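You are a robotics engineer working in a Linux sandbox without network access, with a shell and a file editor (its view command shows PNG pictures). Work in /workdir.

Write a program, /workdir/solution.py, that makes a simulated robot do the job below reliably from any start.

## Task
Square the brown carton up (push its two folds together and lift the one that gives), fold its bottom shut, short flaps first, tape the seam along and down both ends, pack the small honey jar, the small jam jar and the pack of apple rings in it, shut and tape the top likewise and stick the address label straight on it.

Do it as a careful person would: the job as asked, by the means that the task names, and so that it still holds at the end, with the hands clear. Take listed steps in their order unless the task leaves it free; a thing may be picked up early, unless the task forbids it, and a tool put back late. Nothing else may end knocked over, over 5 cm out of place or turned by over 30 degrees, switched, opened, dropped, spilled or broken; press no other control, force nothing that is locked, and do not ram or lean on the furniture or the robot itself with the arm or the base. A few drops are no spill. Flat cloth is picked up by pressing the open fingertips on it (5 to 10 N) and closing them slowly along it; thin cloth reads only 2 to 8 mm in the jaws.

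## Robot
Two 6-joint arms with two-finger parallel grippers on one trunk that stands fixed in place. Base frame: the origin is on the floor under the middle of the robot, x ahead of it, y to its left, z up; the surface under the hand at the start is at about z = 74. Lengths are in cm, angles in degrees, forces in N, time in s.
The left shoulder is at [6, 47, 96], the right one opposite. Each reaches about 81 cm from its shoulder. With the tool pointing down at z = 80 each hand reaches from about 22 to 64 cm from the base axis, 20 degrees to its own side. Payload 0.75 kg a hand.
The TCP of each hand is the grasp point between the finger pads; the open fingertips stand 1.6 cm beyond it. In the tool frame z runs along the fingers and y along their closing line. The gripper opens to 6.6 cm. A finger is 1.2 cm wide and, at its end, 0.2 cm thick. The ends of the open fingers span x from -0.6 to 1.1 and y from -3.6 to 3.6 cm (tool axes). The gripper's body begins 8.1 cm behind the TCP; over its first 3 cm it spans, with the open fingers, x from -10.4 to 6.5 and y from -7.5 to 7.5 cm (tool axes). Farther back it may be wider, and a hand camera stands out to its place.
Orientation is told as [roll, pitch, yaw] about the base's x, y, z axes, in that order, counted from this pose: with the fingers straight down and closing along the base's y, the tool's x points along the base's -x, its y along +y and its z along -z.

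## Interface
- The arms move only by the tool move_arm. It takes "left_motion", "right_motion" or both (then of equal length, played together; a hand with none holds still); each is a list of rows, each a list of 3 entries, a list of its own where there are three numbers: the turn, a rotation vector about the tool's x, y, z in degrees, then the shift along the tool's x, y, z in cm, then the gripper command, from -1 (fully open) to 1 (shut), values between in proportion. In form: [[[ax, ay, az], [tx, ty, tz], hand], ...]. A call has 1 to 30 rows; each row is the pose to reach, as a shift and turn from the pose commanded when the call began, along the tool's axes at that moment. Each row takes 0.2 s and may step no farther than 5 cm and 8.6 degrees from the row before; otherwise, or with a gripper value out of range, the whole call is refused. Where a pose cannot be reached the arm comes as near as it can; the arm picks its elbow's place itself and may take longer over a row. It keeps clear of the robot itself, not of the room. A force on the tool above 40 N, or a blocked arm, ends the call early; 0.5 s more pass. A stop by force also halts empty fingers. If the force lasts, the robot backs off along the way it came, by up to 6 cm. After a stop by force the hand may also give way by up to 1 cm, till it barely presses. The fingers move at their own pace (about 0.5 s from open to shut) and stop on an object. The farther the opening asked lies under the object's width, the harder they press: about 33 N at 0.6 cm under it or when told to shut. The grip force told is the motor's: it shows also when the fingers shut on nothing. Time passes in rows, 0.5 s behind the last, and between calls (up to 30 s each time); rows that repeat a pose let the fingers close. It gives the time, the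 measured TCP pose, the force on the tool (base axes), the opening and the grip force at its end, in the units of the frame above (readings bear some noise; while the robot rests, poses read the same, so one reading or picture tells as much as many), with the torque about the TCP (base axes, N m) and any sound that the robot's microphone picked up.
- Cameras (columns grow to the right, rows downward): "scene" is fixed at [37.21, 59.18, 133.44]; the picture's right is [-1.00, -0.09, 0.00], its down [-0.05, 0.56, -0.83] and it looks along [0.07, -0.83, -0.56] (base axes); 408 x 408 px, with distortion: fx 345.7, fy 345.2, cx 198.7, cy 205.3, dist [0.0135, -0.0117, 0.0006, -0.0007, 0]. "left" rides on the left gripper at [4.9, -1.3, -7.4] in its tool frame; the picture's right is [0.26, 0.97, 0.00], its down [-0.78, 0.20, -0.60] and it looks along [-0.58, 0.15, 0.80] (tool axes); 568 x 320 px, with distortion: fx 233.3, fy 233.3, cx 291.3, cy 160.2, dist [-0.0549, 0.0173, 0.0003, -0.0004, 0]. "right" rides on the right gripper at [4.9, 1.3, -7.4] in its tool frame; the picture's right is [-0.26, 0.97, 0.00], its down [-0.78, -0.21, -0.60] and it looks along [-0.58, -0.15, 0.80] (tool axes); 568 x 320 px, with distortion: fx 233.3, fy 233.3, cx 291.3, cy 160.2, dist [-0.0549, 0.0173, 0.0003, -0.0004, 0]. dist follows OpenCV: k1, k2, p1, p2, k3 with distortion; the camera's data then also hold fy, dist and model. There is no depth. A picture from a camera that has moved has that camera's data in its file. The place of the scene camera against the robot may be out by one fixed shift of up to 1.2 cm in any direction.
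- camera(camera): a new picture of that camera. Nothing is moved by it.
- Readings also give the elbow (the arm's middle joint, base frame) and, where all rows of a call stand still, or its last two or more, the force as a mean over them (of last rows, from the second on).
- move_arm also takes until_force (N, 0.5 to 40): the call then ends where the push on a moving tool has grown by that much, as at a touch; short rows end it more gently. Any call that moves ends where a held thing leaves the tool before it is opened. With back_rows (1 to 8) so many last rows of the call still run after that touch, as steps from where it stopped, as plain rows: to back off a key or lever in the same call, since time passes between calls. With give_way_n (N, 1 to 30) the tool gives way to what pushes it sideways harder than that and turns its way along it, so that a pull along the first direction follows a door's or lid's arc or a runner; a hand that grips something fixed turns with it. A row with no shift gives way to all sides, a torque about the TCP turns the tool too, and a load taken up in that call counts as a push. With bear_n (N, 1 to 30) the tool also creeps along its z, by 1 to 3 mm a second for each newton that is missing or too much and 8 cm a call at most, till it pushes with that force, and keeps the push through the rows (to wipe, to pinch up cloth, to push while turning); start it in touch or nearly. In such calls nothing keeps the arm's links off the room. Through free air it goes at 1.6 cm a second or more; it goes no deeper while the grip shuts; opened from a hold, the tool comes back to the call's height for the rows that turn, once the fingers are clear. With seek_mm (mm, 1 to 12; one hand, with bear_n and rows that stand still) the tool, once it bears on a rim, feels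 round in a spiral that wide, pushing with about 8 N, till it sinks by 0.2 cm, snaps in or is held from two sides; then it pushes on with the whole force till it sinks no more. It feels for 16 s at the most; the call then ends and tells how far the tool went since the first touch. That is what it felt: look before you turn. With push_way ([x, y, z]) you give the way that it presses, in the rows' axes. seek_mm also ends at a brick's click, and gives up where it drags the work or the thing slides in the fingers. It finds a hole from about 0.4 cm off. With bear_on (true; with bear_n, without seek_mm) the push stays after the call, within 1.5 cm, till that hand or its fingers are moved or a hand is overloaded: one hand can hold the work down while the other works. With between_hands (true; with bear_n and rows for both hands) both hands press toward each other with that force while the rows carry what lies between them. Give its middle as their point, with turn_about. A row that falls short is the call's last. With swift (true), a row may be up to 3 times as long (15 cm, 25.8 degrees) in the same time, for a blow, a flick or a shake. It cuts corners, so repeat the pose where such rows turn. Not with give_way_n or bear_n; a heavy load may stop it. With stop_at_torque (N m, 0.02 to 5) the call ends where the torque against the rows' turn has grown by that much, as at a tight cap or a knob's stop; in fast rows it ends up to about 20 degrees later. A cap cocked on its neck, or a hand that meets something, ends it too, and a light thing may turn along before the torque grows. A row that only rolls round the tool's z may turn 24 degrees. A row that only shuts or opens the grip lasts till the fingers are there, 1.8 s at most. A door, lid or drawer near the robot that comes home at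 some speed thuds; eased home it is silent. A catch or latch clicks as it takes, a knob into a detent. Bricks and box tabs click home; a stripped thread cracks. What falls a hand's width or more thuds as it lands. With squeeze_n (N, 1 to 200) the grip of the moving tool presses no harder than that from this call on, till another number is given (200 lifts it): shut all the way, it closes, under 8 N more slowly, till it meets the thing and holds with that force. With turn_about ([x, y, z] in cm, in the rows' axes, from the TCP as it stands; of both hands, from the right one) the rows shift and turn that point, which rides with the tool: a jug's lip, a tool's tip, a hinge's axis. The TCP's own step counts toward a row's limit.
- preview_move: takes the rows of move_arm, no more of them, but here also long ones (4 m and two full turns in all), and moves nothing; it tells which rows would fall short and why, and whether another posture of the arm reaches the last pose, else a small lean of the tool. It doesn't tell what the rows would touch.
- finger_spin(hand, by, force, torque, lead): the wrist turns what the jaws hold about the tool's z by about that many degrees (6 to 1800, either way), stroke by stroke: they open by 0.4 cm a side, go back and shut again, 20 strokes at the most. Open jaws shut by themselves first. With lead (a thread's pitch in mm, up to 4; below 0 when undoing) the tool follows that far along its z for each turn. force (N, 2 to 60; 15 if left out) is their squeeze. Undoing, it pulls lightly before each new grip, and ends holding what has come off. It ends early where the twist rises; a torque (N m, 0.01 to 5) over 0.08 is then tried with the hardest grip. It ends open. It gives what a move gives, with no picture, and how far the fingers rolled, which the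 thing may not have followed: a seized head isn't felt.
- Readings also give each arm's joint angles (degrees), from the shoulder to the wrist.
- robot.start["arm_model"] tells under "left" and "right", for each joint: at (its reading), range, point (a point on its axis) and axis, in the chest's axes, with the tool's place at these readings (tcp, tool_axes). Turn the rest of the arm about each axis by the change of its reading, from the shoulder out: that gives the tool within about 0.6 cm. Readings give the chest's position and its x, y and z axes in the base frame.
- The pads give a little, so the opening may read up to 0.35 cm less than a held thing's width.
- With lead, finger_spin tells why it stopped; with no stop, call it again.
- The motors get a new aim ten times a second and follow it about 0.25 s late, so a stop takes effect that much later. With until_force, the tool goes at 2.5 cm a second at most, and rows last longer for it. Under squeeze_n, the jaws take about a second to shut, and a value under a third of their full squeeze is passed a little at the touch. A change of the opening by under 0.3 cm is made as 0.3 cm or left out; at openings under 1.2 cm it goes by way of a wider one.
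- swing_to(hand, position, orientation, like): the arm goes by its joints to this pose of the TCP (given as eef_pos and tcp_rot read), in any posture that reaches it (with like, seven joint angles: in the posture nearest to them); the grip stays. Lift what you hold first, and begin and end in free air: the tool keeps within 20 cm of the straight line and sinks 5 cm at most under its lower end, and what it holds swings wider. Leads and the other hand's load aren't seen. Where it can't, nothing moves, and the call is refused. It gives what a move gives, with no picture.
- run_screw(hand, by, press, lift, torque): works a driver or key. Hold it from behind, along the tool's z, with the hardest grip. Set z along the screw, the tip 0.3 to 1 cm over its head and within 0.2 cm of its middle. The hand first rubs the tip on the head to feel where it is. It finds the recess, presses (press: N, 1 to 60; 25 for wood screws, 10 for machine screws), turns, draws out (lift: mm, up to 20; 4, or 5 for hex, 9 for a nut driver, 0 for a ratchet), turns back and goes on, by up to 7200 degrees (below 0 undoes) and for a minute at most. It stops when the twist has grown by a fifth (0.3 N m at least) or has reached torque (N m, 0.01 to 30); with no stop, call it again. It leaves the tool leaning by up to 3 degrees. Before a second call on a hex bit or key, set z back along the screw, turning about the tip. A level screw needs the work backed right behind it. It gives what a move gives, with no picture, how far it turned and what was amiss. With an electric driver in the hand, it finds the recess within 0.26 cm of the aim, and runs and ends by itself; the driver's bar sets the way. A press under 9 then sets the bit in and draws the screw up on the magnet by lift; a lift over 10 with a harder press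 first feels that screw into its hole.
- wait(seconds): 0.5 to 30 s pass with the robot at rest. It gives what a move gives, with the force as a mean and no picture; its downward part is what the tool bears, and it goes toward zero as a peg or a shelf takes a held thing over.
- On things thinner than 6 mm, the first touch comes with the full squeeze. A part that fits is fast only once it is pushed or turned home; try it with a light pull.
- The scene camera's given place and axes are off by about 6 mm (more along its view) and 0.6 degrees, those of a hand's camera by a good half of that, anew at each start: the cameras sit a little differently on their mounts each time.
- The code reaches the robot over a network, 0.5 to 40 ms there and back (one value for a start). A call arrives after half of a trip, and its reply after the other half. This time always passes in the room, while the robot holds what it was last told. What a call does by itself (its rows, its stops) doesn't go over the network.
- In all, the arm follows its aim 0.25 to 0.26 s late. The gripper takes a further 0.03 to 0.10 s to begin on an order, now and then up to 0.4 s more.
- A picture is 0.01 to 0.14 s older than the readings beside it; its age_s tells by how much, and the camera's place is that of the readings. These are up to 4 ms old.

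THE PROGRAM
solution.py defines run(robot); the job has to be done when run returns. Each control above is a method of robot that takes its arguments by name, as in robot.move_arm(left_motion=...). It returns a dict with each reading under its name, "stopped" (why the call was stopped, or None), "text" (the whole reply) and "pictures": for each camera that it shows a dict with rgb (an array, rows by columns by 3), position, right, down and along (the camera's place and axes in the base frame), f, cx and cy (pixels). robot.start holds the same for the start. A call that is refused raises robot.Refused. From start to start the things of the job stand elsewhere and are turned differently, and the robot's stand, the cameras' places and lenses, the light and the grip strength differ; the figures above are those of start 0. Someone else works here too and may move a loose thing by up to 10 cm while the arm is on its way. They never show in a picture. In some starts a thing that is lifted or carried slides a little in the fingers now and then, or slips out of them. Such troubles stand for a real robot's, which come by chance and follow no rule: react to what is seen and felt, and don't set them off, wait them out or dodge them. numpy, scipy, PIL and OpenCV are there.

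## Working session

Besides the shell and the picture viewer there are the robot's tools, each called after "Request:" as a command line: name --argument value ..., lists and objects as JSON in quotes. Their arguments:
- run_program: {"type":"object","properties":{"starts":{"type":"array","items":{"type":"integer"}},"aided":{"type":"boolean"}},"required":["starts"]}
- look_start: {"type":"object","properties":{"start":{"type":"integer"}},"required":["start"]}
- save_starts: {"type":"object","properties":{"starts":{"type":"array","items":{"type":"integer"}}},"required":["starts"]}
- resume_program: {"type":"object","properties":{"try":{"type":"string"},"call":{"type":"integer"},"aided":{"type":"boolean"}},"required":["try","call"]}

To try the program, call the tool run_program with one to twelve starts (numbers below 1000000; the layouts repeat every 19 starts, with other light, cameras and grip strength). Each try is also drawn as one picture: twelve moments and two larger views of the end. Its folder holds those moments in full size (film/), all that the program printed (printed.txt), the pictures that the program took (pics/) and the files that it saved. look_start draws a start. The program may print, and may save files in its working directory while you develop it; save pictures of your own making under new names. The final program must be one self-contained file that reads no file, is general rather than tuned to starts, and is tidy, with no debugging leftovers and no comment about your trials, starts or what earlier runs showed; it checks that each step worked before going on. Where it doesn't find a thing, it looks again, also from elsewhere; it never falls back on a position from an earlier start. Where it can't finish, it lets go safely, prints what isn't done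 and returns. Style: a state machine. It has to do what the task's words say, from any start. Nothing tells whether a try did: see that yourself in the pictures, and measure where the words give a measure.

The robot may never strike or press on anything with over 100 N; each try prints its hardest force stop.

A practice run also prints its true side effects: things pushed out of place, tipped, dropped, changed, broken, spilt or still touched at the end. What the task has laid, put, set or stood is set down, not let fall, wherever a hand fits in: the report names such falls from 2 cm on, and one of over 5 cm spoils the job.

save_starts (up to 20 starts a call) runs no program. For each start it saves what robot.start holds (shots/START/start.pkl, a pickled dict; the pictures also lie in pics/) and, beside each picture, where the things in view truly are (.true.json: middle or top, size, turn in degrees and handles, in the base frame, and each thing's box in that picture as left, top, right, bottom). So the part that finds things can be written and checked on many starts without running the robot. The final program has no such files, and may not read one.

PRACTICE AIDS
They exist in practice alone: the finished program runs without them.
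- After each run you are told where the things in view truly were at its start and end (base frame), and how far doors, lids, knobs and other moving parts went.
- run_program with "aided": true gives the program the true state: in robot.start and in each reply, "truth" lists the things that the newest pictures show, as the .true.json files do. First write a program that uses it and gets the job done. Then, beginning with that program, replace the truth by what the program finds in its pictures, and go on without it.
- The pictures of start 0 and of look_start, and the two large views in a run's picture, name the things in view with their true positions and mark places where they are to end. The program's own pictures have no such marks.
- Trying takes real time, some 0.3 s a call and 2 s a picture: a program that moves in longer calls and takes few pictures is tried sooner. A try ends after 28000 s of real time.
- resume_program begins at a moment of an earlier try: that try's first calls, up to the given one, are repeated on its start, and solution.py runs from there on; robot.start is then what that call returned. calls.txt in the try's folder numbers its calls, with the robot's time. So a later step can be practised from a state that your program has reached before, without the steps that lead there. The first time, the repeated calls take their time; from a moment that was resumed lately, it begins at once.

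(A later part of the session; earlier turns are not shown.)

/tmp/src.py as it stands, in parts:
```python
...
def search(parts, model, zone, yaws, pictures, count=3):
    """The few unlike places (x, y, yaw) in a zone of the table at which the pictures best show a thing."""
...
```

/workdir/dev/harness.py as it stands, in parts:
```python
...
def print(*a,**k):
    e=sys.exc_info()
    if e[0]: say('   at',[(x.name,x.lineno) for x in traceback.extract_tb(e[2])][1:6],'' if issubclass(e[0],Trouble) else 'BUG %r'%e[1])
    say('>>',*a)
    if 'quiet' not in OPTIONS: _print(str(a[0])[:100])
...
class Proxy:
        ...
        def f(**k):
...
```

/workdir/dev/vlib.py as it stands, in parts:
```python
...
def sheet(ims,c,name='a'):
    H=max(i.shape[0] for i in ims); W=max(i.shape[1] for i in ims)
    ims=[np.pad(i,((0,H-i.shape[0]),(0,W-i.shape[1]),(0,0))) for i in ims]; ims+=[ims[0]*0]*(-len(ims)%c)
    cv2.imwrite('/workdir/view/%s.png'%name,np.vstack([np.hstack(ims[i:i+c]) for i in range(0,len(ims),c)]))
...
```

```bash
cd /workdir; cat > dev/strk.py <<'E'
import sys,re,glob
run=sys.argv[1]; part=sys.argv[2]
for d in sorted(glob.glob(f'runs/{run}_start*')):
    if len(sys.argv)>3 and d.split('start')[1] not in sys.argv[3:]: continue
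    cur=[]
    for l in open(d+'/full.txt'):
        m=re.match(r'\s+g\((.*?)\) is\((.*?)\) t(\S+) F\((.*?)\) gap(\S+) TRUE\((.*?)\) t(\S+) box\((.*?)\) ?(\S*)',l)
        if m:
            cur.append(([float(x) for x in m[1].split()],[float(x) for x in m[2].split()],[float(x) for x in m[6].split()],float(m[3]),float(m[7]),m[9],[float(x) for x in m[8].split()]))
        elif 'check_tape>assess' in l:
            c=l.split('(')[1].split(')')[0].split()
            if part=='far':
                s=[x for x in cur if 9<x[0][0]<14]
                print(d.split('start')[1].rjust(4),' '.join(c[-2:]).rjust(5),'|',' | '.join(f"{x[2][0]:.1f}{x[1][0]-x[2][0]:+.1f},{x[2][2]:.1f}{x[5]}" for x in s))
            else:
                s=[x for x in cur if x[0][0]<-9][:8]
                print(d.split('start')[1].rjust(4),' '.join(c[:2]).rjust(5),'|',' | '.join(f"{x[2][0]:.1f},{x[2][2]:.1f}({x[1][2]-x[2][2]:+.1f}){x[5]}" for x in s))
            cur=[]
E
python3 dev/strk.py 084 far; echo; python3 dev/strk.py 084 near
```

```text
  17 30 23 | 13.2-0.1,-2.2 | 11.6-0.1,-2.7 | 11.5-0.2,-2.9r | 11.5-0.3,-1.6r | 11.1-0.2,0.4 | 10.6-0.3,1.0 | 9.5-0.3,1.9 | 8.7+0.0,1.3
  17 36 35 | 13.1-0.2,-2.2 | 11.5-0.1,-2.8 | 11.5-0.3,-3.0r | 11.5-0.3,-1.5r | 11.2-0.2,0.2 | 10.5-0.3,0.9 | 9.5-0.4,1.6 | 9.3-0.4,1.1r
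  29 48 41 | 13.0+0.0,-2.7 | 11.5+0.0,-3.1 | 11.5-0.1,-3.1r | 11.5-0.1,-1.7r | 10.8-0.1,0.6r | 10.5+0.0,1.1 | 9.5-0.3,1.8 | 8.8-0.2,1.3
  29 36 34 | 13.0-0.1,-2.6 | 11.5-0.1,-2.9 | 11.5-0.2,-2.8r | 11.5-0.2,-1.6r | 11.1-0.3,0.6 | 10.5-0.3,1.2 | 9.3-0.2,1.9 | 8.7-0.4,1.3
 303 22 19 | 13.3-0.3,-2.4 | 11.6-0.3,-3.0 | 11.4-0.2,-3.0 | 11.5-0.4,-1.6r | 11.4-0.3,0.2 | 10.6-0.3,1.1 | 9.6-0.4,1.4 | 9.1-0.3,1.4r
 303 36 32 | 13.3-0.2,-2.5 | 11.6-0.3,-3.1 | 11.5-0.4,-3.1r | 11.5-0.4,-1.5 | 11.2-0.3,0.3r | 10.6-0.3,0.8 | 9.7-0.6,1.3 | 9.1-0.3,1.3r
 304 50 47 | 13.2-0.1,-2.6 | 11.7-0.2,-3.1 | 11.5-0.2,-3.1r | 11.5-0.2,-1.6r | 11.2-0.2,0.3 | 10.6-0.2,1.1 | 9.8-0.5,1.7 | 9.1-0.5,1.4r
 307 29 19 | 13.7-0.6,-2.6 | 12.3-0.8,-3.2 | 11.5-0.7,-2.9r | 11.5-0.7,-0.9 | 11.4-0.6,0.6 | 11.1-0.8,1.4 | 11.0-0.6,2.2 | 11.2-0.7,2.8 | 9.9-0.8,2.2 | 9.2-0.7,1.3
 307 26 21 | 13.5-0.6,-2.7 | 11.8-0.5,-3.0 | 11.5-0.5,-2.6r | 11.6-0.6,-1.2r | 11.3-0.6,0.3 | 10.8-0.6,1.2 | 9.6-0.6,2.0 | 8.9-0.6,1.3
 307 23 18 | 13.4-0.5,-2.6 | 11.8-0.5,-3.1 | 11.5-0.5,-2.9r | 11.6-0.6,-1.2 | 11.2-0.6,0.4r | 10.8-0.6,1.2 | 9.7-0.6,1.8 | 8.9-0.5,1.4
 309 62 62 | 13.1-0.1,-2.8 | 11.6-0.1,-3.3 | 11.6-0.3,-3.3r | 11.5-0.1,-1.4r | 11.2-0.2,0.6 | 10.8-0.2,0.9 | 9.6-0.2,1.5 | 8.9-0.4,1.3r
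 309 39 35 | 13.2-0.2,-2.5 | 11.6-0.3,-3.2 | 11.5-0.2,-3.0r | 11.5-0.2,-1.1r | 10.9-0.2,0.5 | 10.7-0.2,0.8 | 9.5-0.4,1.5 | 9.4-0.7,1.2r
 310   1 0 | 13.7-0.6,-2.7 | 12.1-0.7,-3.5 | 11.5-0.6,-2.7 | 11.5-0.7,-1.2 | 11.4-0.7,0.5 | 11.0-0.6,1.1 | 10.9-0.7,2.0 | 11.0-0.6,3.0 | 10.0-0.7,1.8 | 9.1-0.5,1.4
 310 27 25 | 13.7-0.7,-2.6 | 12.1-0.6,-3.2 | 11.6-0.7,-3.1 | 11.5-0.7,-0.9r | 11.4-0.7,0.6 | 10.9-0.6,1.4 | 11.0-0.7,1.8 | 11.1-0.6,2.6 | 9.8-0.6,1.9 | 9.1-0.5,1.3r
 310 26 23 | 13.5-0.5,-2.5 | 11.8-0.5,-2.9 | 11.5-0.5,-2.8 | 11.5-0.5,-1.2r | 11.2-0.5,0.5r | 10.7-0.5,1.3 | 9.7-0.6,1.7 | 8.8-0.3,1.4
 310 35 29 | 13.4-0.5,-2.4 | 12.0-0.6,-3.2 | 11.5-0.6,-3.0r | 11.5-0.6,-1.4 | 11.2-0.6,0.3r | 10.8-0.6,1.0 | 9.9-0.7,1.7 | 9.2-0.5,1.3r
 311 54 52 | 13.5-0.3,-2.3 | 11.6-0.2,-2.6 | 11.5-0.3,-2.5r | 11.5-0.3,-1.1r | 11.2-0.4,0.8 | 10.6-0.2,1.9 | 9.5-0.3,2.3 | 8.5-0.1,1.3
 311 38 33 | 13.6-0.5,-2.3 | 11.8-0.5,-2.6 | 11.4-0.4,-2.4r | 11.5-0.5,-0.8 | 11.1-0.5,0.5r | 10.7-0.6,1.6 | 9.5-0.5,2.2 | 8.6-0.4,1.3
 312 47 44 | 13.3-0.2,-2.3 | 11.6-0.1,-2.8 | 11.5-0.2,-2.7r | 11.5-0.2,-1.0r | 11.1-0.3,0.6 | 10.6-0.3,1.4 | 9.5-0.3,2.0 | 8.7-0.2,1.4
 312 39 32 | 13.3-0.1,-2.4 | 11.6-0.2,-2.7 | 11.5-0.3,-3.0r | 11.5-0.3,-1.1r | 11.0-0.3,0.6 | 10.5-0.3,1.3 | 9.5-0.3,1.9 | 8.6-0.1,1.4
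 313 26 22 | 13.3-0.2,-2.1 | 11.7-0.3,-2.8 | 11.5-0.3,-2.6r | 11.5-0.3,-0.9r | 11.2-0.4,0.7 | 10.7-0.4,1.6 | 9.4-0.2,2.0 | 8.6-0.1,1.4
 313 37 32 | 13.1-0.2,-2.2 | 11.5-0.2,-2.9 | 11.5-0.2,-3.0r | 11.5-0.2,-1.0r | 10.9-0.3,0.6 | 10.6-0.3,1.4 | 9.1+0.0,2.2 | 8.5-0.1,1.3
 314 30 24 | 13.5-0.4,-2.5 | 11.9-0.4,-2.8 | 11.6-0.5,-2.8r | 11.5-0.5,-1.1r | 11.2-0.4,0.6 | 10.9-0.5,1.4 | 9.7-0.5,2.2 | 8.8-0.3,1.3
 314 30 30 | 13.3-0.4,-2.6 | 11.7-0.3,-2.7 | 11.5-0.4,-2.7r | 11.5-0.4,-1.3r | 11.1-0.4,0.3 | 10.6-0.4,1.6 | 9.5-0.4,2.1 | 8.7-0.4,1.3

  17 55 58 | -9.5,1.3(-0.2)rrr | -12.0,-0.3(+0.1) | -11.6,-1.0(+0.4) | -11.6,-1.3(+0.9)r | -11.4,-3.3(+0.9)r | -11.5,-5.9(+1.1)r | -12.1,-6.5(+0.8) | -12.1,-6.2(+0.6)
  17 35 38 | -10.0,1.2(-0.2)rrr | -12.0,-0.1(+0.0) | -11.5,-0.8(+0.4) | -11.4,-0.8(+0.6)r | -11.5,-3.2(+1.0)r | -11.6,-5.9(+1.2)rsr | -12.1,-6.6(+0.9) | -12.0,-6.2(+0.7)
  29 59 65 | -9.0,1.3(-0.1)rrr | -11.5,-0.2(+0.0) | -11.5,-0.7(+0.0)r | -11.5,-1.1(+0.6) | -11.5,-3.1(+0.7)r | -11.4,-5.1(+0.5)r | -11.5,-6.0(+0.4) | -11.8,-6.2(+0.5)
  29 22 45 | -9.0,1.3(-0.1)rrr | -11.6,-0.2(+0.1) | -11.5,-0.8(+0.2)r | -11.5,-1.0(+0.5) | -11.4,-1.0(+0.0) | -11.5,-5.0(+0.4)rsr | -11.6,-6.0(+0.3) | -11.6,-5.8(+0.2)
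 303 40 48 | -9.2,1.3(-0.3)rrr | -11.5,-0.0(-0.1) | -11.5,-0.7(+0.2) | -11.4,-0.8(+0.6)r | -11.5,-2.9(+0.8)r | -11.6,-6.2(+1.4)r | -12.1,-6.9(+1.1) | -12.2,-6.4(+0.8)
 303 24 30 | -9.4,1.3(-0.3)rrr | -11.5,0.0(-0.0) | -11.6,-0.8(+0.3) | -11.6,-1.0(+0.8)r | -11.5,-3.3(+1.0)r | -11.6,-6.1(+1.2)rsr | -11.9,-6.7(+1.0) | -11.9,-6.4(+0.7)
 304 57 53 | -9.4,1.3(-0.4)rrr | -11.4,0.2(-0.4) | -11.5,-0.6(-0.2) | -11.5,-0.8(+0.2)r | -11.5,-2.7(+0.4)r | -11.6,-5.2(+0.3)r | -11.6,-6.0(+0.1) | -11.8,-5.8(+0.0)
 307 41 44 | -9.1,1.3(-0.7)rrr | -11.2,0.5(-0.6) | -11.5,-0.1(-0.4)r | -11.5,-1.0(+0.2) | -11.4,-2.3(+0.1)r | -11.5,-4.7(+0.0)r | -11.6,-5.6(-0.1) | -11.6,-5.4(-0.2)
 307   1 1 | -9.5,1.3(-0.6)rrr | -11.6,0.3(-0.4) | -11.5,-0.3(-0.4) | -10.6,0.9(-0.4) | -10.7,0.7(-1.2) | -10.6,0.8(-2.3) | -10.8,0.7(-2.3) | -10.6,0.9(-2.3)
 307 18 24 | -9.4,1.3(-0.6)rrr | -11.5,0.3(-0.5) | -11.4,-0.3(-0.4) | -11.3,0.2(-0.1) | -11.5,-2.4(+0.0)r | -11.6,-4.9(+0.2)rsrsr | -11.7,-5.8(+0.0)sr | -11.7,-5.5(-0.2)
 309 58 61 | -9.0,1.3(-0.3)rrr | -11.1,0.4(-0.4) | -11.5,-0.8(+0.0)r | -11.5,-1.0(+0.4) | -11.6,-2.9(+0.5)r | -11.5,-5.1(+0.3)r | -11.7,-6.2(+0.4) | -11.7,-6.0(+0.2)
 309 44 47 | -9.4,1.3(-0.3)rrr | -11.2,0.4(-0.4) | -11.4,-0.6(-0.2)r | -11.3,-0.8(+0.3) | -11.4,-2.6(+0.3)r | -11.5,-5.2(+0.5)rsr | -11.7,-6.1(+0.4)r | -11.7,-6.0(+0.3)
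 310 64 62 | -10.6,1.0(-0.5)rrr | -12.0,0.2(-0.3) | -11.6,-0.4(-0.2) | -11.5,-0.8(+0.4)r | -11.4,-2.3(+0.0)r | -11.5,-5.0(+0.2)r | -11.7,-5.9(+0.2) | -11.7,-5.6(+0.0)
 310 68 67 | -9.7,1.3(-0.6)rrr | -11.6,0.4(-0.4) | -11.6,-0.5(-0.1) | -11.5,-0.9(+0.5)r | -11.4,-2.5(+0.3)r | -11.5,-5.5(+0.6)r | -12.0,-6.1(+0.4) | -11.7,-5.7(+0.1)
 310 13 46 | -10.1,1.2(-0.4)rrr | -12.0,0.1(-0.3) | -11.5,-0.4(-0.1) | -11.6,-1.0(+0.6)r | -11.5,-2.3(+0.1)r | -11.5,-5.3(+0.5)rsr | -11.7,-6.1(+0.3) | -11.7,-5.9(+0.2)
 310 11 49 | -10.0,1.2(-0.4)rrr | -11.7,0.2(-0.4) | -11.5,-0.7(+0.0) | -11.5,-0.9(+0.6)r | -11.4,-2.2(+0.1)r | -11.5,-5.0(+0.3)sr | -11.6,-5.9(+0.1) | -11.7,-5.6(+0.0)
 311 56 58 | -10.3,1.2(-0.4)rrr | -11.9,0.1(-0.2) | -11.5,-0.5(-0.1) | -11.5,-1.0(+0.4)r | -11.5,-3.0(+0.4)r | -11.5,-4.9(+0.2)r | -11.6,-6.0(+0.3) | -11.5,-5.6(+0.1)
 311 22 28 | -9.7,1.3(-0.5)rrr | -11.5,0.1(-0.3) | -11.6,-0.6(-0.1) | -11.5,-1.0(+0.3)r | -11.5,-2.6(+0.4)r | -11.5,-4.9(+0.3)rsr | -11.5,-5.6(+0.0) | -11.7,-5.7(+0.0)
 312 67 68 | -9.4,1.3(-0.2)rrr | -11.7,-0.1(+0.0) | -11.6,-0.8(+0.2) | -11.6,-1.0(+0.6)r | -11.4,-2.7(+0.6)r | -11.6,-5.4(+0.6)r | -11.6,-6.1(+0.5) | -11.6,-5.9(+0.2)
 312 64 72 | -9.5,1.3(-0.2)rrr | -11.6,-0.2(+0.1) | -11.4,-0.6(+0.1)r | -11.5,-0.8(+0.4) | -11.5,-2.7(+0.6)r | -11.6,-5.5(+0.8)rsr | -11.7,-6.3(+0.6)r | -11.6,-6.0(+0.4)
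 313 66 67 | -10.6,0.9(-0.4)rrr | -11.8,0.2(-0.3) | -11.5,-0.3(-0.3) | -11.6,-1.0(+0.3)r | -11.5,-2.6(+0.2)r | -11.6,-5.0(+0.3)r | -11.6,-5.9(+0.1) | -11.7,-5.9(+0.1)
 313 34 39 | -10.5,1.0(-0.3)rrr | -11.7,0.1(-0.2) | -11.4,-0.4(-0.2) | -11.5,-0.9(+0.3)r | -11.5,-2.5(+0.2)r | -11.6,-5.2(+0.4)sr | -11.6,-5.9(+0.1) | -11.5,-5.8(+0.0)
 314 43 50 | -9.5,1.3(-0.4)rrr | -11.7,0.0(-0.2) | -11.6,-0.7(+0.0) | -11.4,-0.9(+0.3)r | -11.5,-2.9(+0.3)r | -11.5,-5.2(+0.4)r | -11.7,-6.0(+0.4) | -11.7,-5.6(+0.2)
 314 25 30 | -9.5,1.3(-0.3)rrr | -11.7,-0.0(-0.1) | -11.5,-0.7(+0.0) | -11.5,-1.0(+0.5)r | -11.4,-2.8(+0.4)r | -11.6,-5.3(+0.5)rsr | -11.5,-6.0(+0.3) | -11.6,-5.8(+0.2)
```

```bash
cd /workdir; ls runs/084_start310 | grep -E 'tape' | tail -20; cat dev/sheet.py | head -30
```

```text
p957_scene_tape.png
p959_scene_tape.png
p961_scene_tape.png
p963_scene_tape.png
p965_scene_tape.png
p967_scene_tape.png
p988_left_check_tape.png
p993_right_check_tape.png
snap_0325_tape.pkl
snap_0398_check_tape.pkl
snap_0437_tape.pkl
snap_0510_check_tape.pkl
snap_0807_tape.pkl
snap_0876_check_tape.pkl
snap_0915_tape.pkl
snap_0984_check_tape.pkl
tape_410.png
tape_520.png
tape_888.png
tape_994.png
"""sheet.py RUN cols scale n1 n2 ... [crop=x0,y0,x1,y1] -> view/a.png"""
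import sys,glob,cv2,numpy as np
run,c,s=sys.argv[1],int(sys.argv[2]),float(sys.argv[3]); crop=None; ims=[]
for a in sys.argv[4:]:
    if a.startswith('crop='): crop=[int(x) for x in a[5:].split(',')] if a[5:] else None; continue
    r=run
    if ':' in a: r,a=a.split(':')
    f=glob.glob('/workdir/runs/%s/p%03d_*'%(r,int(a)))[0] if a.isdigit() else glob.glob('/workdir/runs/%s/%s'%(r,a))[0]
    im=cv2.imread(f)
    if crop: im=im[crop[1]:crop[3],crop[0]:crop[2]]
    im=cv2.resize((255*(im/255)**.8).astype('uint8'),None,fx=s,fy=s,interpolation=cv2.INTER_CUBIC); cv2.putText(im,f.split('/')[-1][:22],(3,13),0,.45,(0,255,255),1); ims.append(im)
H=max(i.shape[0] for i in ims); W=max(i.shape[1] for i in ims)
ims=[np.pad(i,((0,H-i.shape[0]),(0,W-i.shape[1]),(0,0))) for i in ims]; ims+=[ims[0]*0]*(-len(ims)%c)
cv2.imwrite('/workdir/view/a.png',np.vstack([np.hstack(ims[i:i+c]) for i in range(0,len(ims),c)]))
```

```bash
cd /workdir; ls runs/084_start310 | grep -E 'check_tape.png|p87._.*assess|p98._.*assess'; python3 - <<'E'
import glob,subprocess
fs=sorted(glob.glob('/workdir/runs/084_start310/p*_check_tape.png'))[-4:]
subprocess.run(['python3','dev/sheet.py','084_start310','2','1.1']+[f.split('/')[-1] for f in fs])
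E
```

```text
p402_left_check_tape.png
p408_right_check_tape.png
p514_left_check_tape.png
p519_right_check_tape.png
p872_scene_assess.png
p874_left_assess.png
p876_right_assess.png
p880_left_check_tape.png
p886_right_check_tape.png
p980_scene_assess.png
p982_left_assess.png
p984_right_assess.png
p988_left_check_tape.png
p993_right_check_tape.png
```

View /workdir/view/a.png

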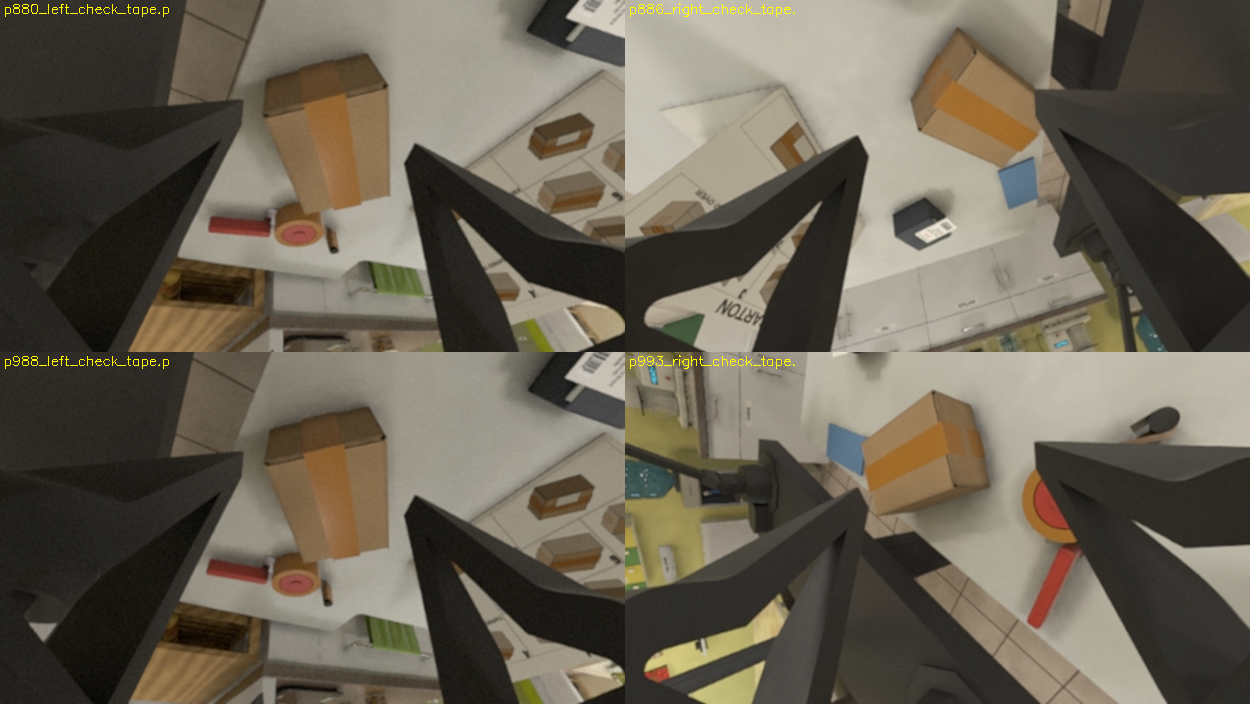

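```bash
cd /workdir; grep -HE 'check_tape>assess \(' runs/0[67]*_start*/full.txt runs/08*_start*/full.txt | python3 -c "
import sys,re
for l in sys.stdin:
    v=[int(x) for x in re.search(r'assess \(([-\d ]+)\)',l)[1].split()]
    if min(v)<20: print(l.split('/')[1],v)
"; C=3 K=13 python3 dev/utape.py 083 304 309 311 2>&1 | tail -14
```

```text
066_start17 [2, 55, 63, 60, 62, 65, 61, 61, 61, 56, 61, 57, 44, 39]
066_start17 [1, 50, 62, 60, 62, 55, 62, 55, 53, 55, 55, 55, 27, 19]
069_start23 [4, 9, 69, 64, 61, 63, 60, 61, 62, 58, 60, 55, 27, 24]
069_start23 [5, 13, 65, 66, 60, 58, 59, 59, 59, 58, 56, 56, 28, 24]
074_start29 [8, 51, 69, 61, 62, 60, 62, 63, 58, 61, 55, 53, 26, 22]
076_start201 [12, 21, 68, 67, 64, 68, 63, 61, 62, 61, 55, 56, 28, 27]
076_start201 [12, 19, 71, 67, 65, 69, 70, 67, 65, 69, 62, 63, 41, 41]
076_start203 [18, 24, 64, 63, 57, 58, 57, 57, 54, 55, 48, 43, 25, 19]
076_start204 [14, 22, 66, 61, 61, 59, 60, 60, 60, 57, 54, 48, 31, 27]
076_start205 [19, 25, 56, 54, 53, 54, 55, 55, 55, 55, 53, 49, 31, 28]
076_start211 [1, 1, 6, 2, 3, 8, 0, 0, 3, 3, 4, 4, 1, 1]
084_start303 [40, 48, 65, 59, 57, 59, 57, 56, 52, 45, 38, 41, 22, 19]
084_start307 [41, 44, 61, 60, 60, 59, 57, 56, 53, 50, 45, 46, 29, 19]
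084_start307 [1, 1, 61, 59, 57, 56, 55, 55, 54, 51, 47, 45, 26, 21]
084_start307 [18, 24, 62, 59, 58, 57, 57, 55, 54, 51, 49, 44, 23, 18]
084_start310 [64, 62, 61, 61, 61, 62, 61, 63, 60, 62, 60, 58, 1, 0]
084_start310 [13, 46, 62, 62, 60, 62, 60, 60, 58, 56, 57, 54, 26, 23]
084_start310 [11, 49, 65, 62, 63, 61, 62, 63, 62, 59, 57, 56, 35, 29]
304 363 [ 39.9 -17.7 -48.5  90.7] [342 374] (2 3 67 64 63 63 62 61 61 57 57 56 24 20)
304 436 [ 40.  -17.2 -47.5  90.7] [331 368] (53 61 62 61 59 63 60 62 60 58 57 53 26 22)
304 762 [ 39.9 -17.9 -48.8  83.8] [325 308] (19 26 63 63 63 62 62 60 61 60 60 61 28 25)
309 364 [ 39.5 -17.8 -49.1  90.8] [333 387] (58 63 63 62 61 59 60 61 60 59 57 59 62 59)
309 696 [ 39.6 -17.9 -49.3  83.8] [301 300] (5 52 64 60 60 60 61 61 60 59 59 60 40 36)
309 771 [ 40.9 -18.8 -47.9  83.8] [298 297] (4 42 61 60 61 58 60 59 57 58 57 58 32 27)
311 363 [ 40.2 -18.4 -53.6  90.8] [321 359] (57 59 66 60 59 60 61 61 58 59 61 57 55 52)
311 697 [ 39.7 -17.7 -50.1  83.8] [290 288] (24 28 66 62 61 60 61 58 61 61 33 1 1 32)
311 772 [ 39.9 -17.6 -50.3  83.8] [291 290] (16 28 62 60 61 60 62 58 60 57 31 1 1 29)
311 847 [ 40.3 -17.8 -50.8  83.8] [287 287] (19 23 66 61 61 60 61 59 59 60 58 58 40 38)
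```

```bash
cd /workdir; sed -n '/def squaring_choices/,/def square/p;/def turn_round/,/def best_grasp/p;/def grip_gun/,/def take_gun/p' dev/src/g_job.py; sed -n '/def drag/,/^    def [a-z_]*(self/p' dev/src/*.py | head -60; grep -n "def " dev/src/b_robot.py dev/src/c_vision.py dev/src/a_geometry.py
```

```text
    def squaring_choices(self, C):
        """For the carton lying at C: the room for the right hand, then the best lean of the left one and the best slide."""
        solids = self.solids()
        yield self.room("right", [C @ fold_lift(2), backed(C @ fold_lift(2, 1), 4)], solids, HALF_OPEN), 0
        room, lean = max((min(self.room("left", [C @ fold_stop(2, lean, slide) for slide in (0, -0.7)], solids, HALF_OPEN), 2)
                          - abs(lean - 20) / 40, lean) for lean in (15, 20, 25))
        yield room, lean
        overbent = apply(C, carton_points(lying_carton((0, 0, 0, 135))))
        yield max((min(self.room("left", [C @ fold_stop(corner, lean, slide * ramp(corner, 45, 85)) for corner in (55, 70, 85, 95)], solids, HALF_OPEN),
                       self.room("right", [C @ fold_lift(corner, slide * ramp(corner, 45, 85)) for corner in (15, 30, 70, 135)], solids, HALF_OPEN),
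                       clearance(overbent + slide * C[:3, 0], solids), self.best_pinch(C @ pose((slide - 7, 0, 0)))[0], 2) - slide / 40,
                   slide) for slide in (0, 4, 8, 12))

    def best_pinch(self, T):
        """The room and the way for taking the tube that lies at T by a flap."""
        ways = [[T @ M for M in flap_pinch(turn)] for turn in (0, 15, 30)]
        return max(((min(self.room("right", way, self.solids(), 5.3), 2), way) for way in ways), key=lambda option: option[0])

    def align(self):
        """Slide the flat carton to where both hands have room at its folds."""
        if self.carton[3] > 12 or self.visits["align"] > 5 + 3 * self.visits["square"]:
            return "square"
        C, here, solids = self.frame, self.carton[:3], self.solids()
        columns = [(M, half + 30 * Z, radius) for M, half, radius in solids]
        now = min(clearance(apply(C, FLAT), columns), 0.8)

        def apart(places):
            return 2.5 + 5 * (clearance(np.vstack([apply(planar(*place), FLAT) for place in places]), columns) - now)

        def track(place):
            tracks = ([here + (place - here) * s + bulge * 4 * s * (1 - s) for s in np.linspace(0, 1, 7)] for bulge in grid([0, -3, 3], [0, -2, 2], [0]))
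            return max(tracks, key=lambda places: min(apart(places), 2))

        def rooms(place):
            yield apply(planar(*place), grid([-19], [-2, 2], [0]))[:, 0].min() - TABLE_EDGE + 1
            yield apart([place])
            yield from (room for room, _ in self.squaring_choices(planar(*place)))
            yield apart(track(place))

        places = [here] + [place for place in grid(np.arange(36, 55, 1.5), np.arange(-32, -4, 1.5), range(-120, -29, 6))
                           if np.any(abs(place - here) > (1, 1, 6))]
        target, room = best_of(places, lambda place: 0.02 * np.linalg.norm((place - here) * (1, 1, 0.3)) + 0.7 * (place is not here), rooms, 2)
        if room < 0.8 and self.places[GUN.name][1] > GUN_ASIDE - 5:
            return "clear_gun"
        if target is here:
            return "square"
        contact = apply(C, (2, 0, 2 * CARD))
        ahead, moves = unit((contact - self.arms["right"].shoulder) * (1, 1, 0)), [planar(*place) @ inverse(C) for place in track(target)]
        options = [tip(contact + 0.6 * sin(lean) * Z, leaning(lean, ahead, -ahead)) for lean in (0, 12, 24)]
        M = max(options, key=lambda M: min(self.room("right", [M, moves[-1] @ M], solids), 2))
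        way = [D @ M for D in moves]
        self.approach("right", [backed(M, 9)] + way)
        self.rig.go("right", backed(M, 1.5))
        self.rig.go("right", M, -14 * Z, step=0.5)
        for _ in range(3):
            pull = way[-1][:3, 3] - way[0][:3, 3]
            self.rig.go("right", way, -14 * Z + 5 * pull / max(np.linalg.norm(pull), 3), step=1, turn=3, hold=1)
            self.carton = np.r_[target, 2]
            self.find_carton()
            M = way[-1]
            way = [M, planar(*target) @ inverse(self.frame) @ M]
            if np.all(abs(self.carton[:3] - target) < (0.7, 0.7, 2.5)) or self.room("right", way[1:], solids) < 0:
                break
        self.rig.go("right", [backed(M, 1), backed(M, 9)], 0)
        self.park("right")
        return "assess"

    def clear_gun(self):
        """Slide the tape gun aside, out of the carton's way."""
        M = self.grip_gun()
        shift = min(GUN_ASIDE - self.places[GUN.name][1], -7) * Y
        self.rig.go("right", [shifted(M, 0.2 * Z), shifted(M, shift + 0.2 * Z), shifted(M, shift)], step=1, squeeze_n=200)
        self.places[GUN.name] = self.places[GUN.name] + np.r_[shift, 0]
        self.release("right", 4.6)
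        self.rig.go("right", shifted(M, shift + 10 * Z))
        self.park("right")
        return "assess"

    def square(self):
    def grip_gun(self):
        """Grip the lying gun by its handle, close to the roll."""
        arm = self.arms["right"]

        def grip_pose():
            q = arm.solve(planar(*self.places[GUN.name]) @ pose(2.9 * Z) @ GUN_GRIP, None if self.perched("right") else arm.q)
            return arm.forward(np.r_[q[:5], np.clip(q[5] - arm.offset[5], -171, 171) + arm.offset[5]])

        self.park("right")
        M = grip_pose()
        self.travel("right", [backed(M, 10), M])
        self.close_look(GUN, "right")
        M = grip_pose()
        self.rig.go("right", [backed(M, 6), M], jaws=4.6, step=1.5)
        self.grip("right", GUN.name, 15, 1.7, 2.9)
        return M

    def take_gun(self):
    def turn_round(self):
        """Take the standing carton by a long flap and bring it to the spot where it is worked on."""
        here = self.carton[:3]
        held = tip(vec(0, -7.175 + 4 * sin(self.carton[NEAR_LONG]), 4), aim(-Z, X))
        way = [planar(*(here + (self.spot - here) * s), self.carton[3]) @ held for s in np.linspace(0, 1, 5)]
        self.approach("right", [backed(way[0], 9)] + way)
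        self.rig.go("right", way[0], jaws=5.3)
        self.grip("right", "carton", 200, 0.05, 0.8)
        self.rig.go("right", [shifted(M, 0.3 * Z) for M in way] + way[-1:], step=1.5, turn=4)
        self.carton[:3] = self.spot
        self.release("right", 4.3)
        self.rig.go("right", backed(way[-1], 9))
        self.park("right")
        return "assess"

    # ------------------------------------------------------------ packing

    def best_grasp(self, hand, thing, place, lean, solids):
dev/src/b_robot.py:16:def tip(point, R):
dev/src/b_robot.py:22:def hand_points(gap=OPEN):
dev/src/b_robot.py:32:def clearance(points, solids):
dev/src/b_robot.py:50:    def __init__(self, hand, reply):
dev/src/b_robot.py:61:    def read(self, reply):
dev/src/b_robot.py:67:    def refined(self, told, reading):
dev/src/b_robot.py:71:    def as_told(self, reading):
dev/src/b_robot.py:75:    def rest(self):
dev/src/b_robot.py:79:    def settle(self):
dev/src/b_robot.py:84:    def q(self):
dev/src/b_robot.py:88:    def tool(self):
dev/src/b_robot.py:91:    def chain(self, q, base=None):
dev/src/b_robot.py:104:    def forward(self, q):
dev/src/b_robot.py:107:    def solve(self, M, near=None):
dev/src/b_robot.py:124:    def flipped(q):
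dev/src/b_robot.py:127:    def margin(self, q):
dev/src/b_robot.py:131:    def slack(self, M):
dev/src/b_robot.py:136:    def reach(self, M, near):
dev/src/b_robot.py:142:        def miss(q):
dev/src/b_robot.py:152:    def posture(self, way):
dev/src/b_robot.py:163:    def between(self, A, B, near=None):
dev/src/b_robot.py:171:    def glide_way(self, A, B):
dev/src/b_robot.py:174:    def body(self, q, gap=OPEN):
dev/src/b_robot.py:180:    def commands(self, targets):
dev/src/b_robot.py:193:    def stations(self, poses, loads, jaws):
dev/src/b_robot.py:206:    def __init__(self, robot):
dev/src/b_robot.py:211:    def call(self, control, **arguments):
dev/src/b_robot.py:223:    def wait(self, seconds):
dev/src/b_robot.py:226:    def swing(self, hand, q, splits=3):
dev/src/b_robot.py:244:    def go(self, hand, poses=None, force=None, jaws=None, **options):
dev/src/b_robot.py:247:    def glide(self, hand, M, **options):
dev/src/b_robot.py:258:    def move(self, ways, step=2.5, turn=6.0, hold=0, insist=False, **options):
dev/src/b_robot.py:281:    def play(self, targets, insist, options):
dev/src/b_robot.py:312:    def free(self, hand, joints, solids, gap=OPEN):
dev/src/b_robot.py:318:    def travel(self, hand, way, solids):
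dev/src/c_vision.py:3:def ramp(value, zero, one):
dev/src/c_vision.py:7:def camera_pose(data):
dev/src/c_vision.py:15:    def __init__(self, eye, data, white=None):
dev/src/c_vision.py:28:    def table_colour(self, known):
dev/src/c_vision.py:40:    def colour_maps(self):
dev/src/c_vision.py:65:    def share(self, colour, pixels):
dev/src/c_vision.py:69:    def project(self, points, camera=None):
dev/src/c_vision.py:75:    def rays(self, pixels):
dev/src/c_vision.py:80:    def sample(image, pixels):
dev/src/c_vision.py:88:    def __init__(self, outline, low, high, colour, spacing=0.6):
dev/src/c_vision.py:104:    def depth(self, place, origin, rays):
dev/src/c_vision.py:116:def block(xs, ys, zs, colour, spacing=0.6):
dev/src/c_vision.py:120:def drum(x, y, radius, zs, colour):
dev/src/c_vision.py:124:def outline_points(picture, parts, places):
dev/src/c_vision.py:142:    def front(offset):
dev/src/c_vision.py:156:def match_edges(picture, colour, pixels, normals, reach):
dev/src/c_vision.py:166:    def side(values, way):
dev/src/c_vision.py:185:def find_edges(picture, parts, places, reach):
dev/src/c_vision.py:195:def fit(parts, model, start, spread, pictures, cameras=None, reaches=(14, 9, 6, 4, 3, 3)):
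dev/src/c_vision.py:205:    def misses(x, edges):
dev/src/c_vision.py:213:    def look(reach):
dev/src/c_vision.py:233:def likeness(picture, parts, places, shifts):
dev/src/c_vision.py:259:def search(parts, model, zone, yaws, pictures, count=3):
dev/src/c_vision.py:277:    def __init__(self, rig):
dev/src/c_vision.py:284:    def take(self, eye):
dev/src/c_vision.py:295:    def camera(self, picture, errors):
dev/src/c_vision.py:302:    def calibrate(self, parts, model, place, pictures):
dev/src/c_vision.py:313:    def viewpoint(self, hand, target, offset, roll):
dev/src/a_geometry.py:25:def vec(*values):
dev/src/a_geometry.py:29:def unit(v):
dev/src/a_geometry.py:33:def sin(a):
dev/src/a_geometry.py:37:def cos(a):
dev/src/a_geometry.py:41:def wrap(a, period=360):
dev/src/a_geometry.py:45:def heading(v):
dev/src/a_geometry.py:49:def rx(a):
dev/src/a_geometry.py:54:def ry(a):
dev/src/a_geometry.py:59:def rz(a):
dev/src/a_geometry.py:64:def from_rotvec(v):
dev/src/a_geometry.py:68:def to_rotvec(R):
dev/src/a_geometry.py:72:def pose(p=(0, 0, 0), R=None):
dev/src/a_geometry.py:80:def planar(x, y, yaw, z=TABLE):
dev/src/a_geometry.py:84:def twist(v):
dev/src/a_geometry.py:89:def inverse(M):
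dev/src/a_geometry.py:93:def apply(M, points):
dev/src/a_geometry.py:97:def shifted(M, d):
dev/src/a_geometry.py:101:def backed(M, d):
dev/src/a_geometry.py:106:def about(point, axis, angle):
dev/src/a_geometry.py:111:def blend(A, B, s):
dev/src/a_geometry.py:116:def distance(A, B):
dev/src/a_geometry.py:122:def aim(z, x):
dev/src/a_geometry.py:129:def grid(xs, ys, zs):
dev/src/a_geometry.py:133:def best_of(candidates, cost, rooms, enough):
```

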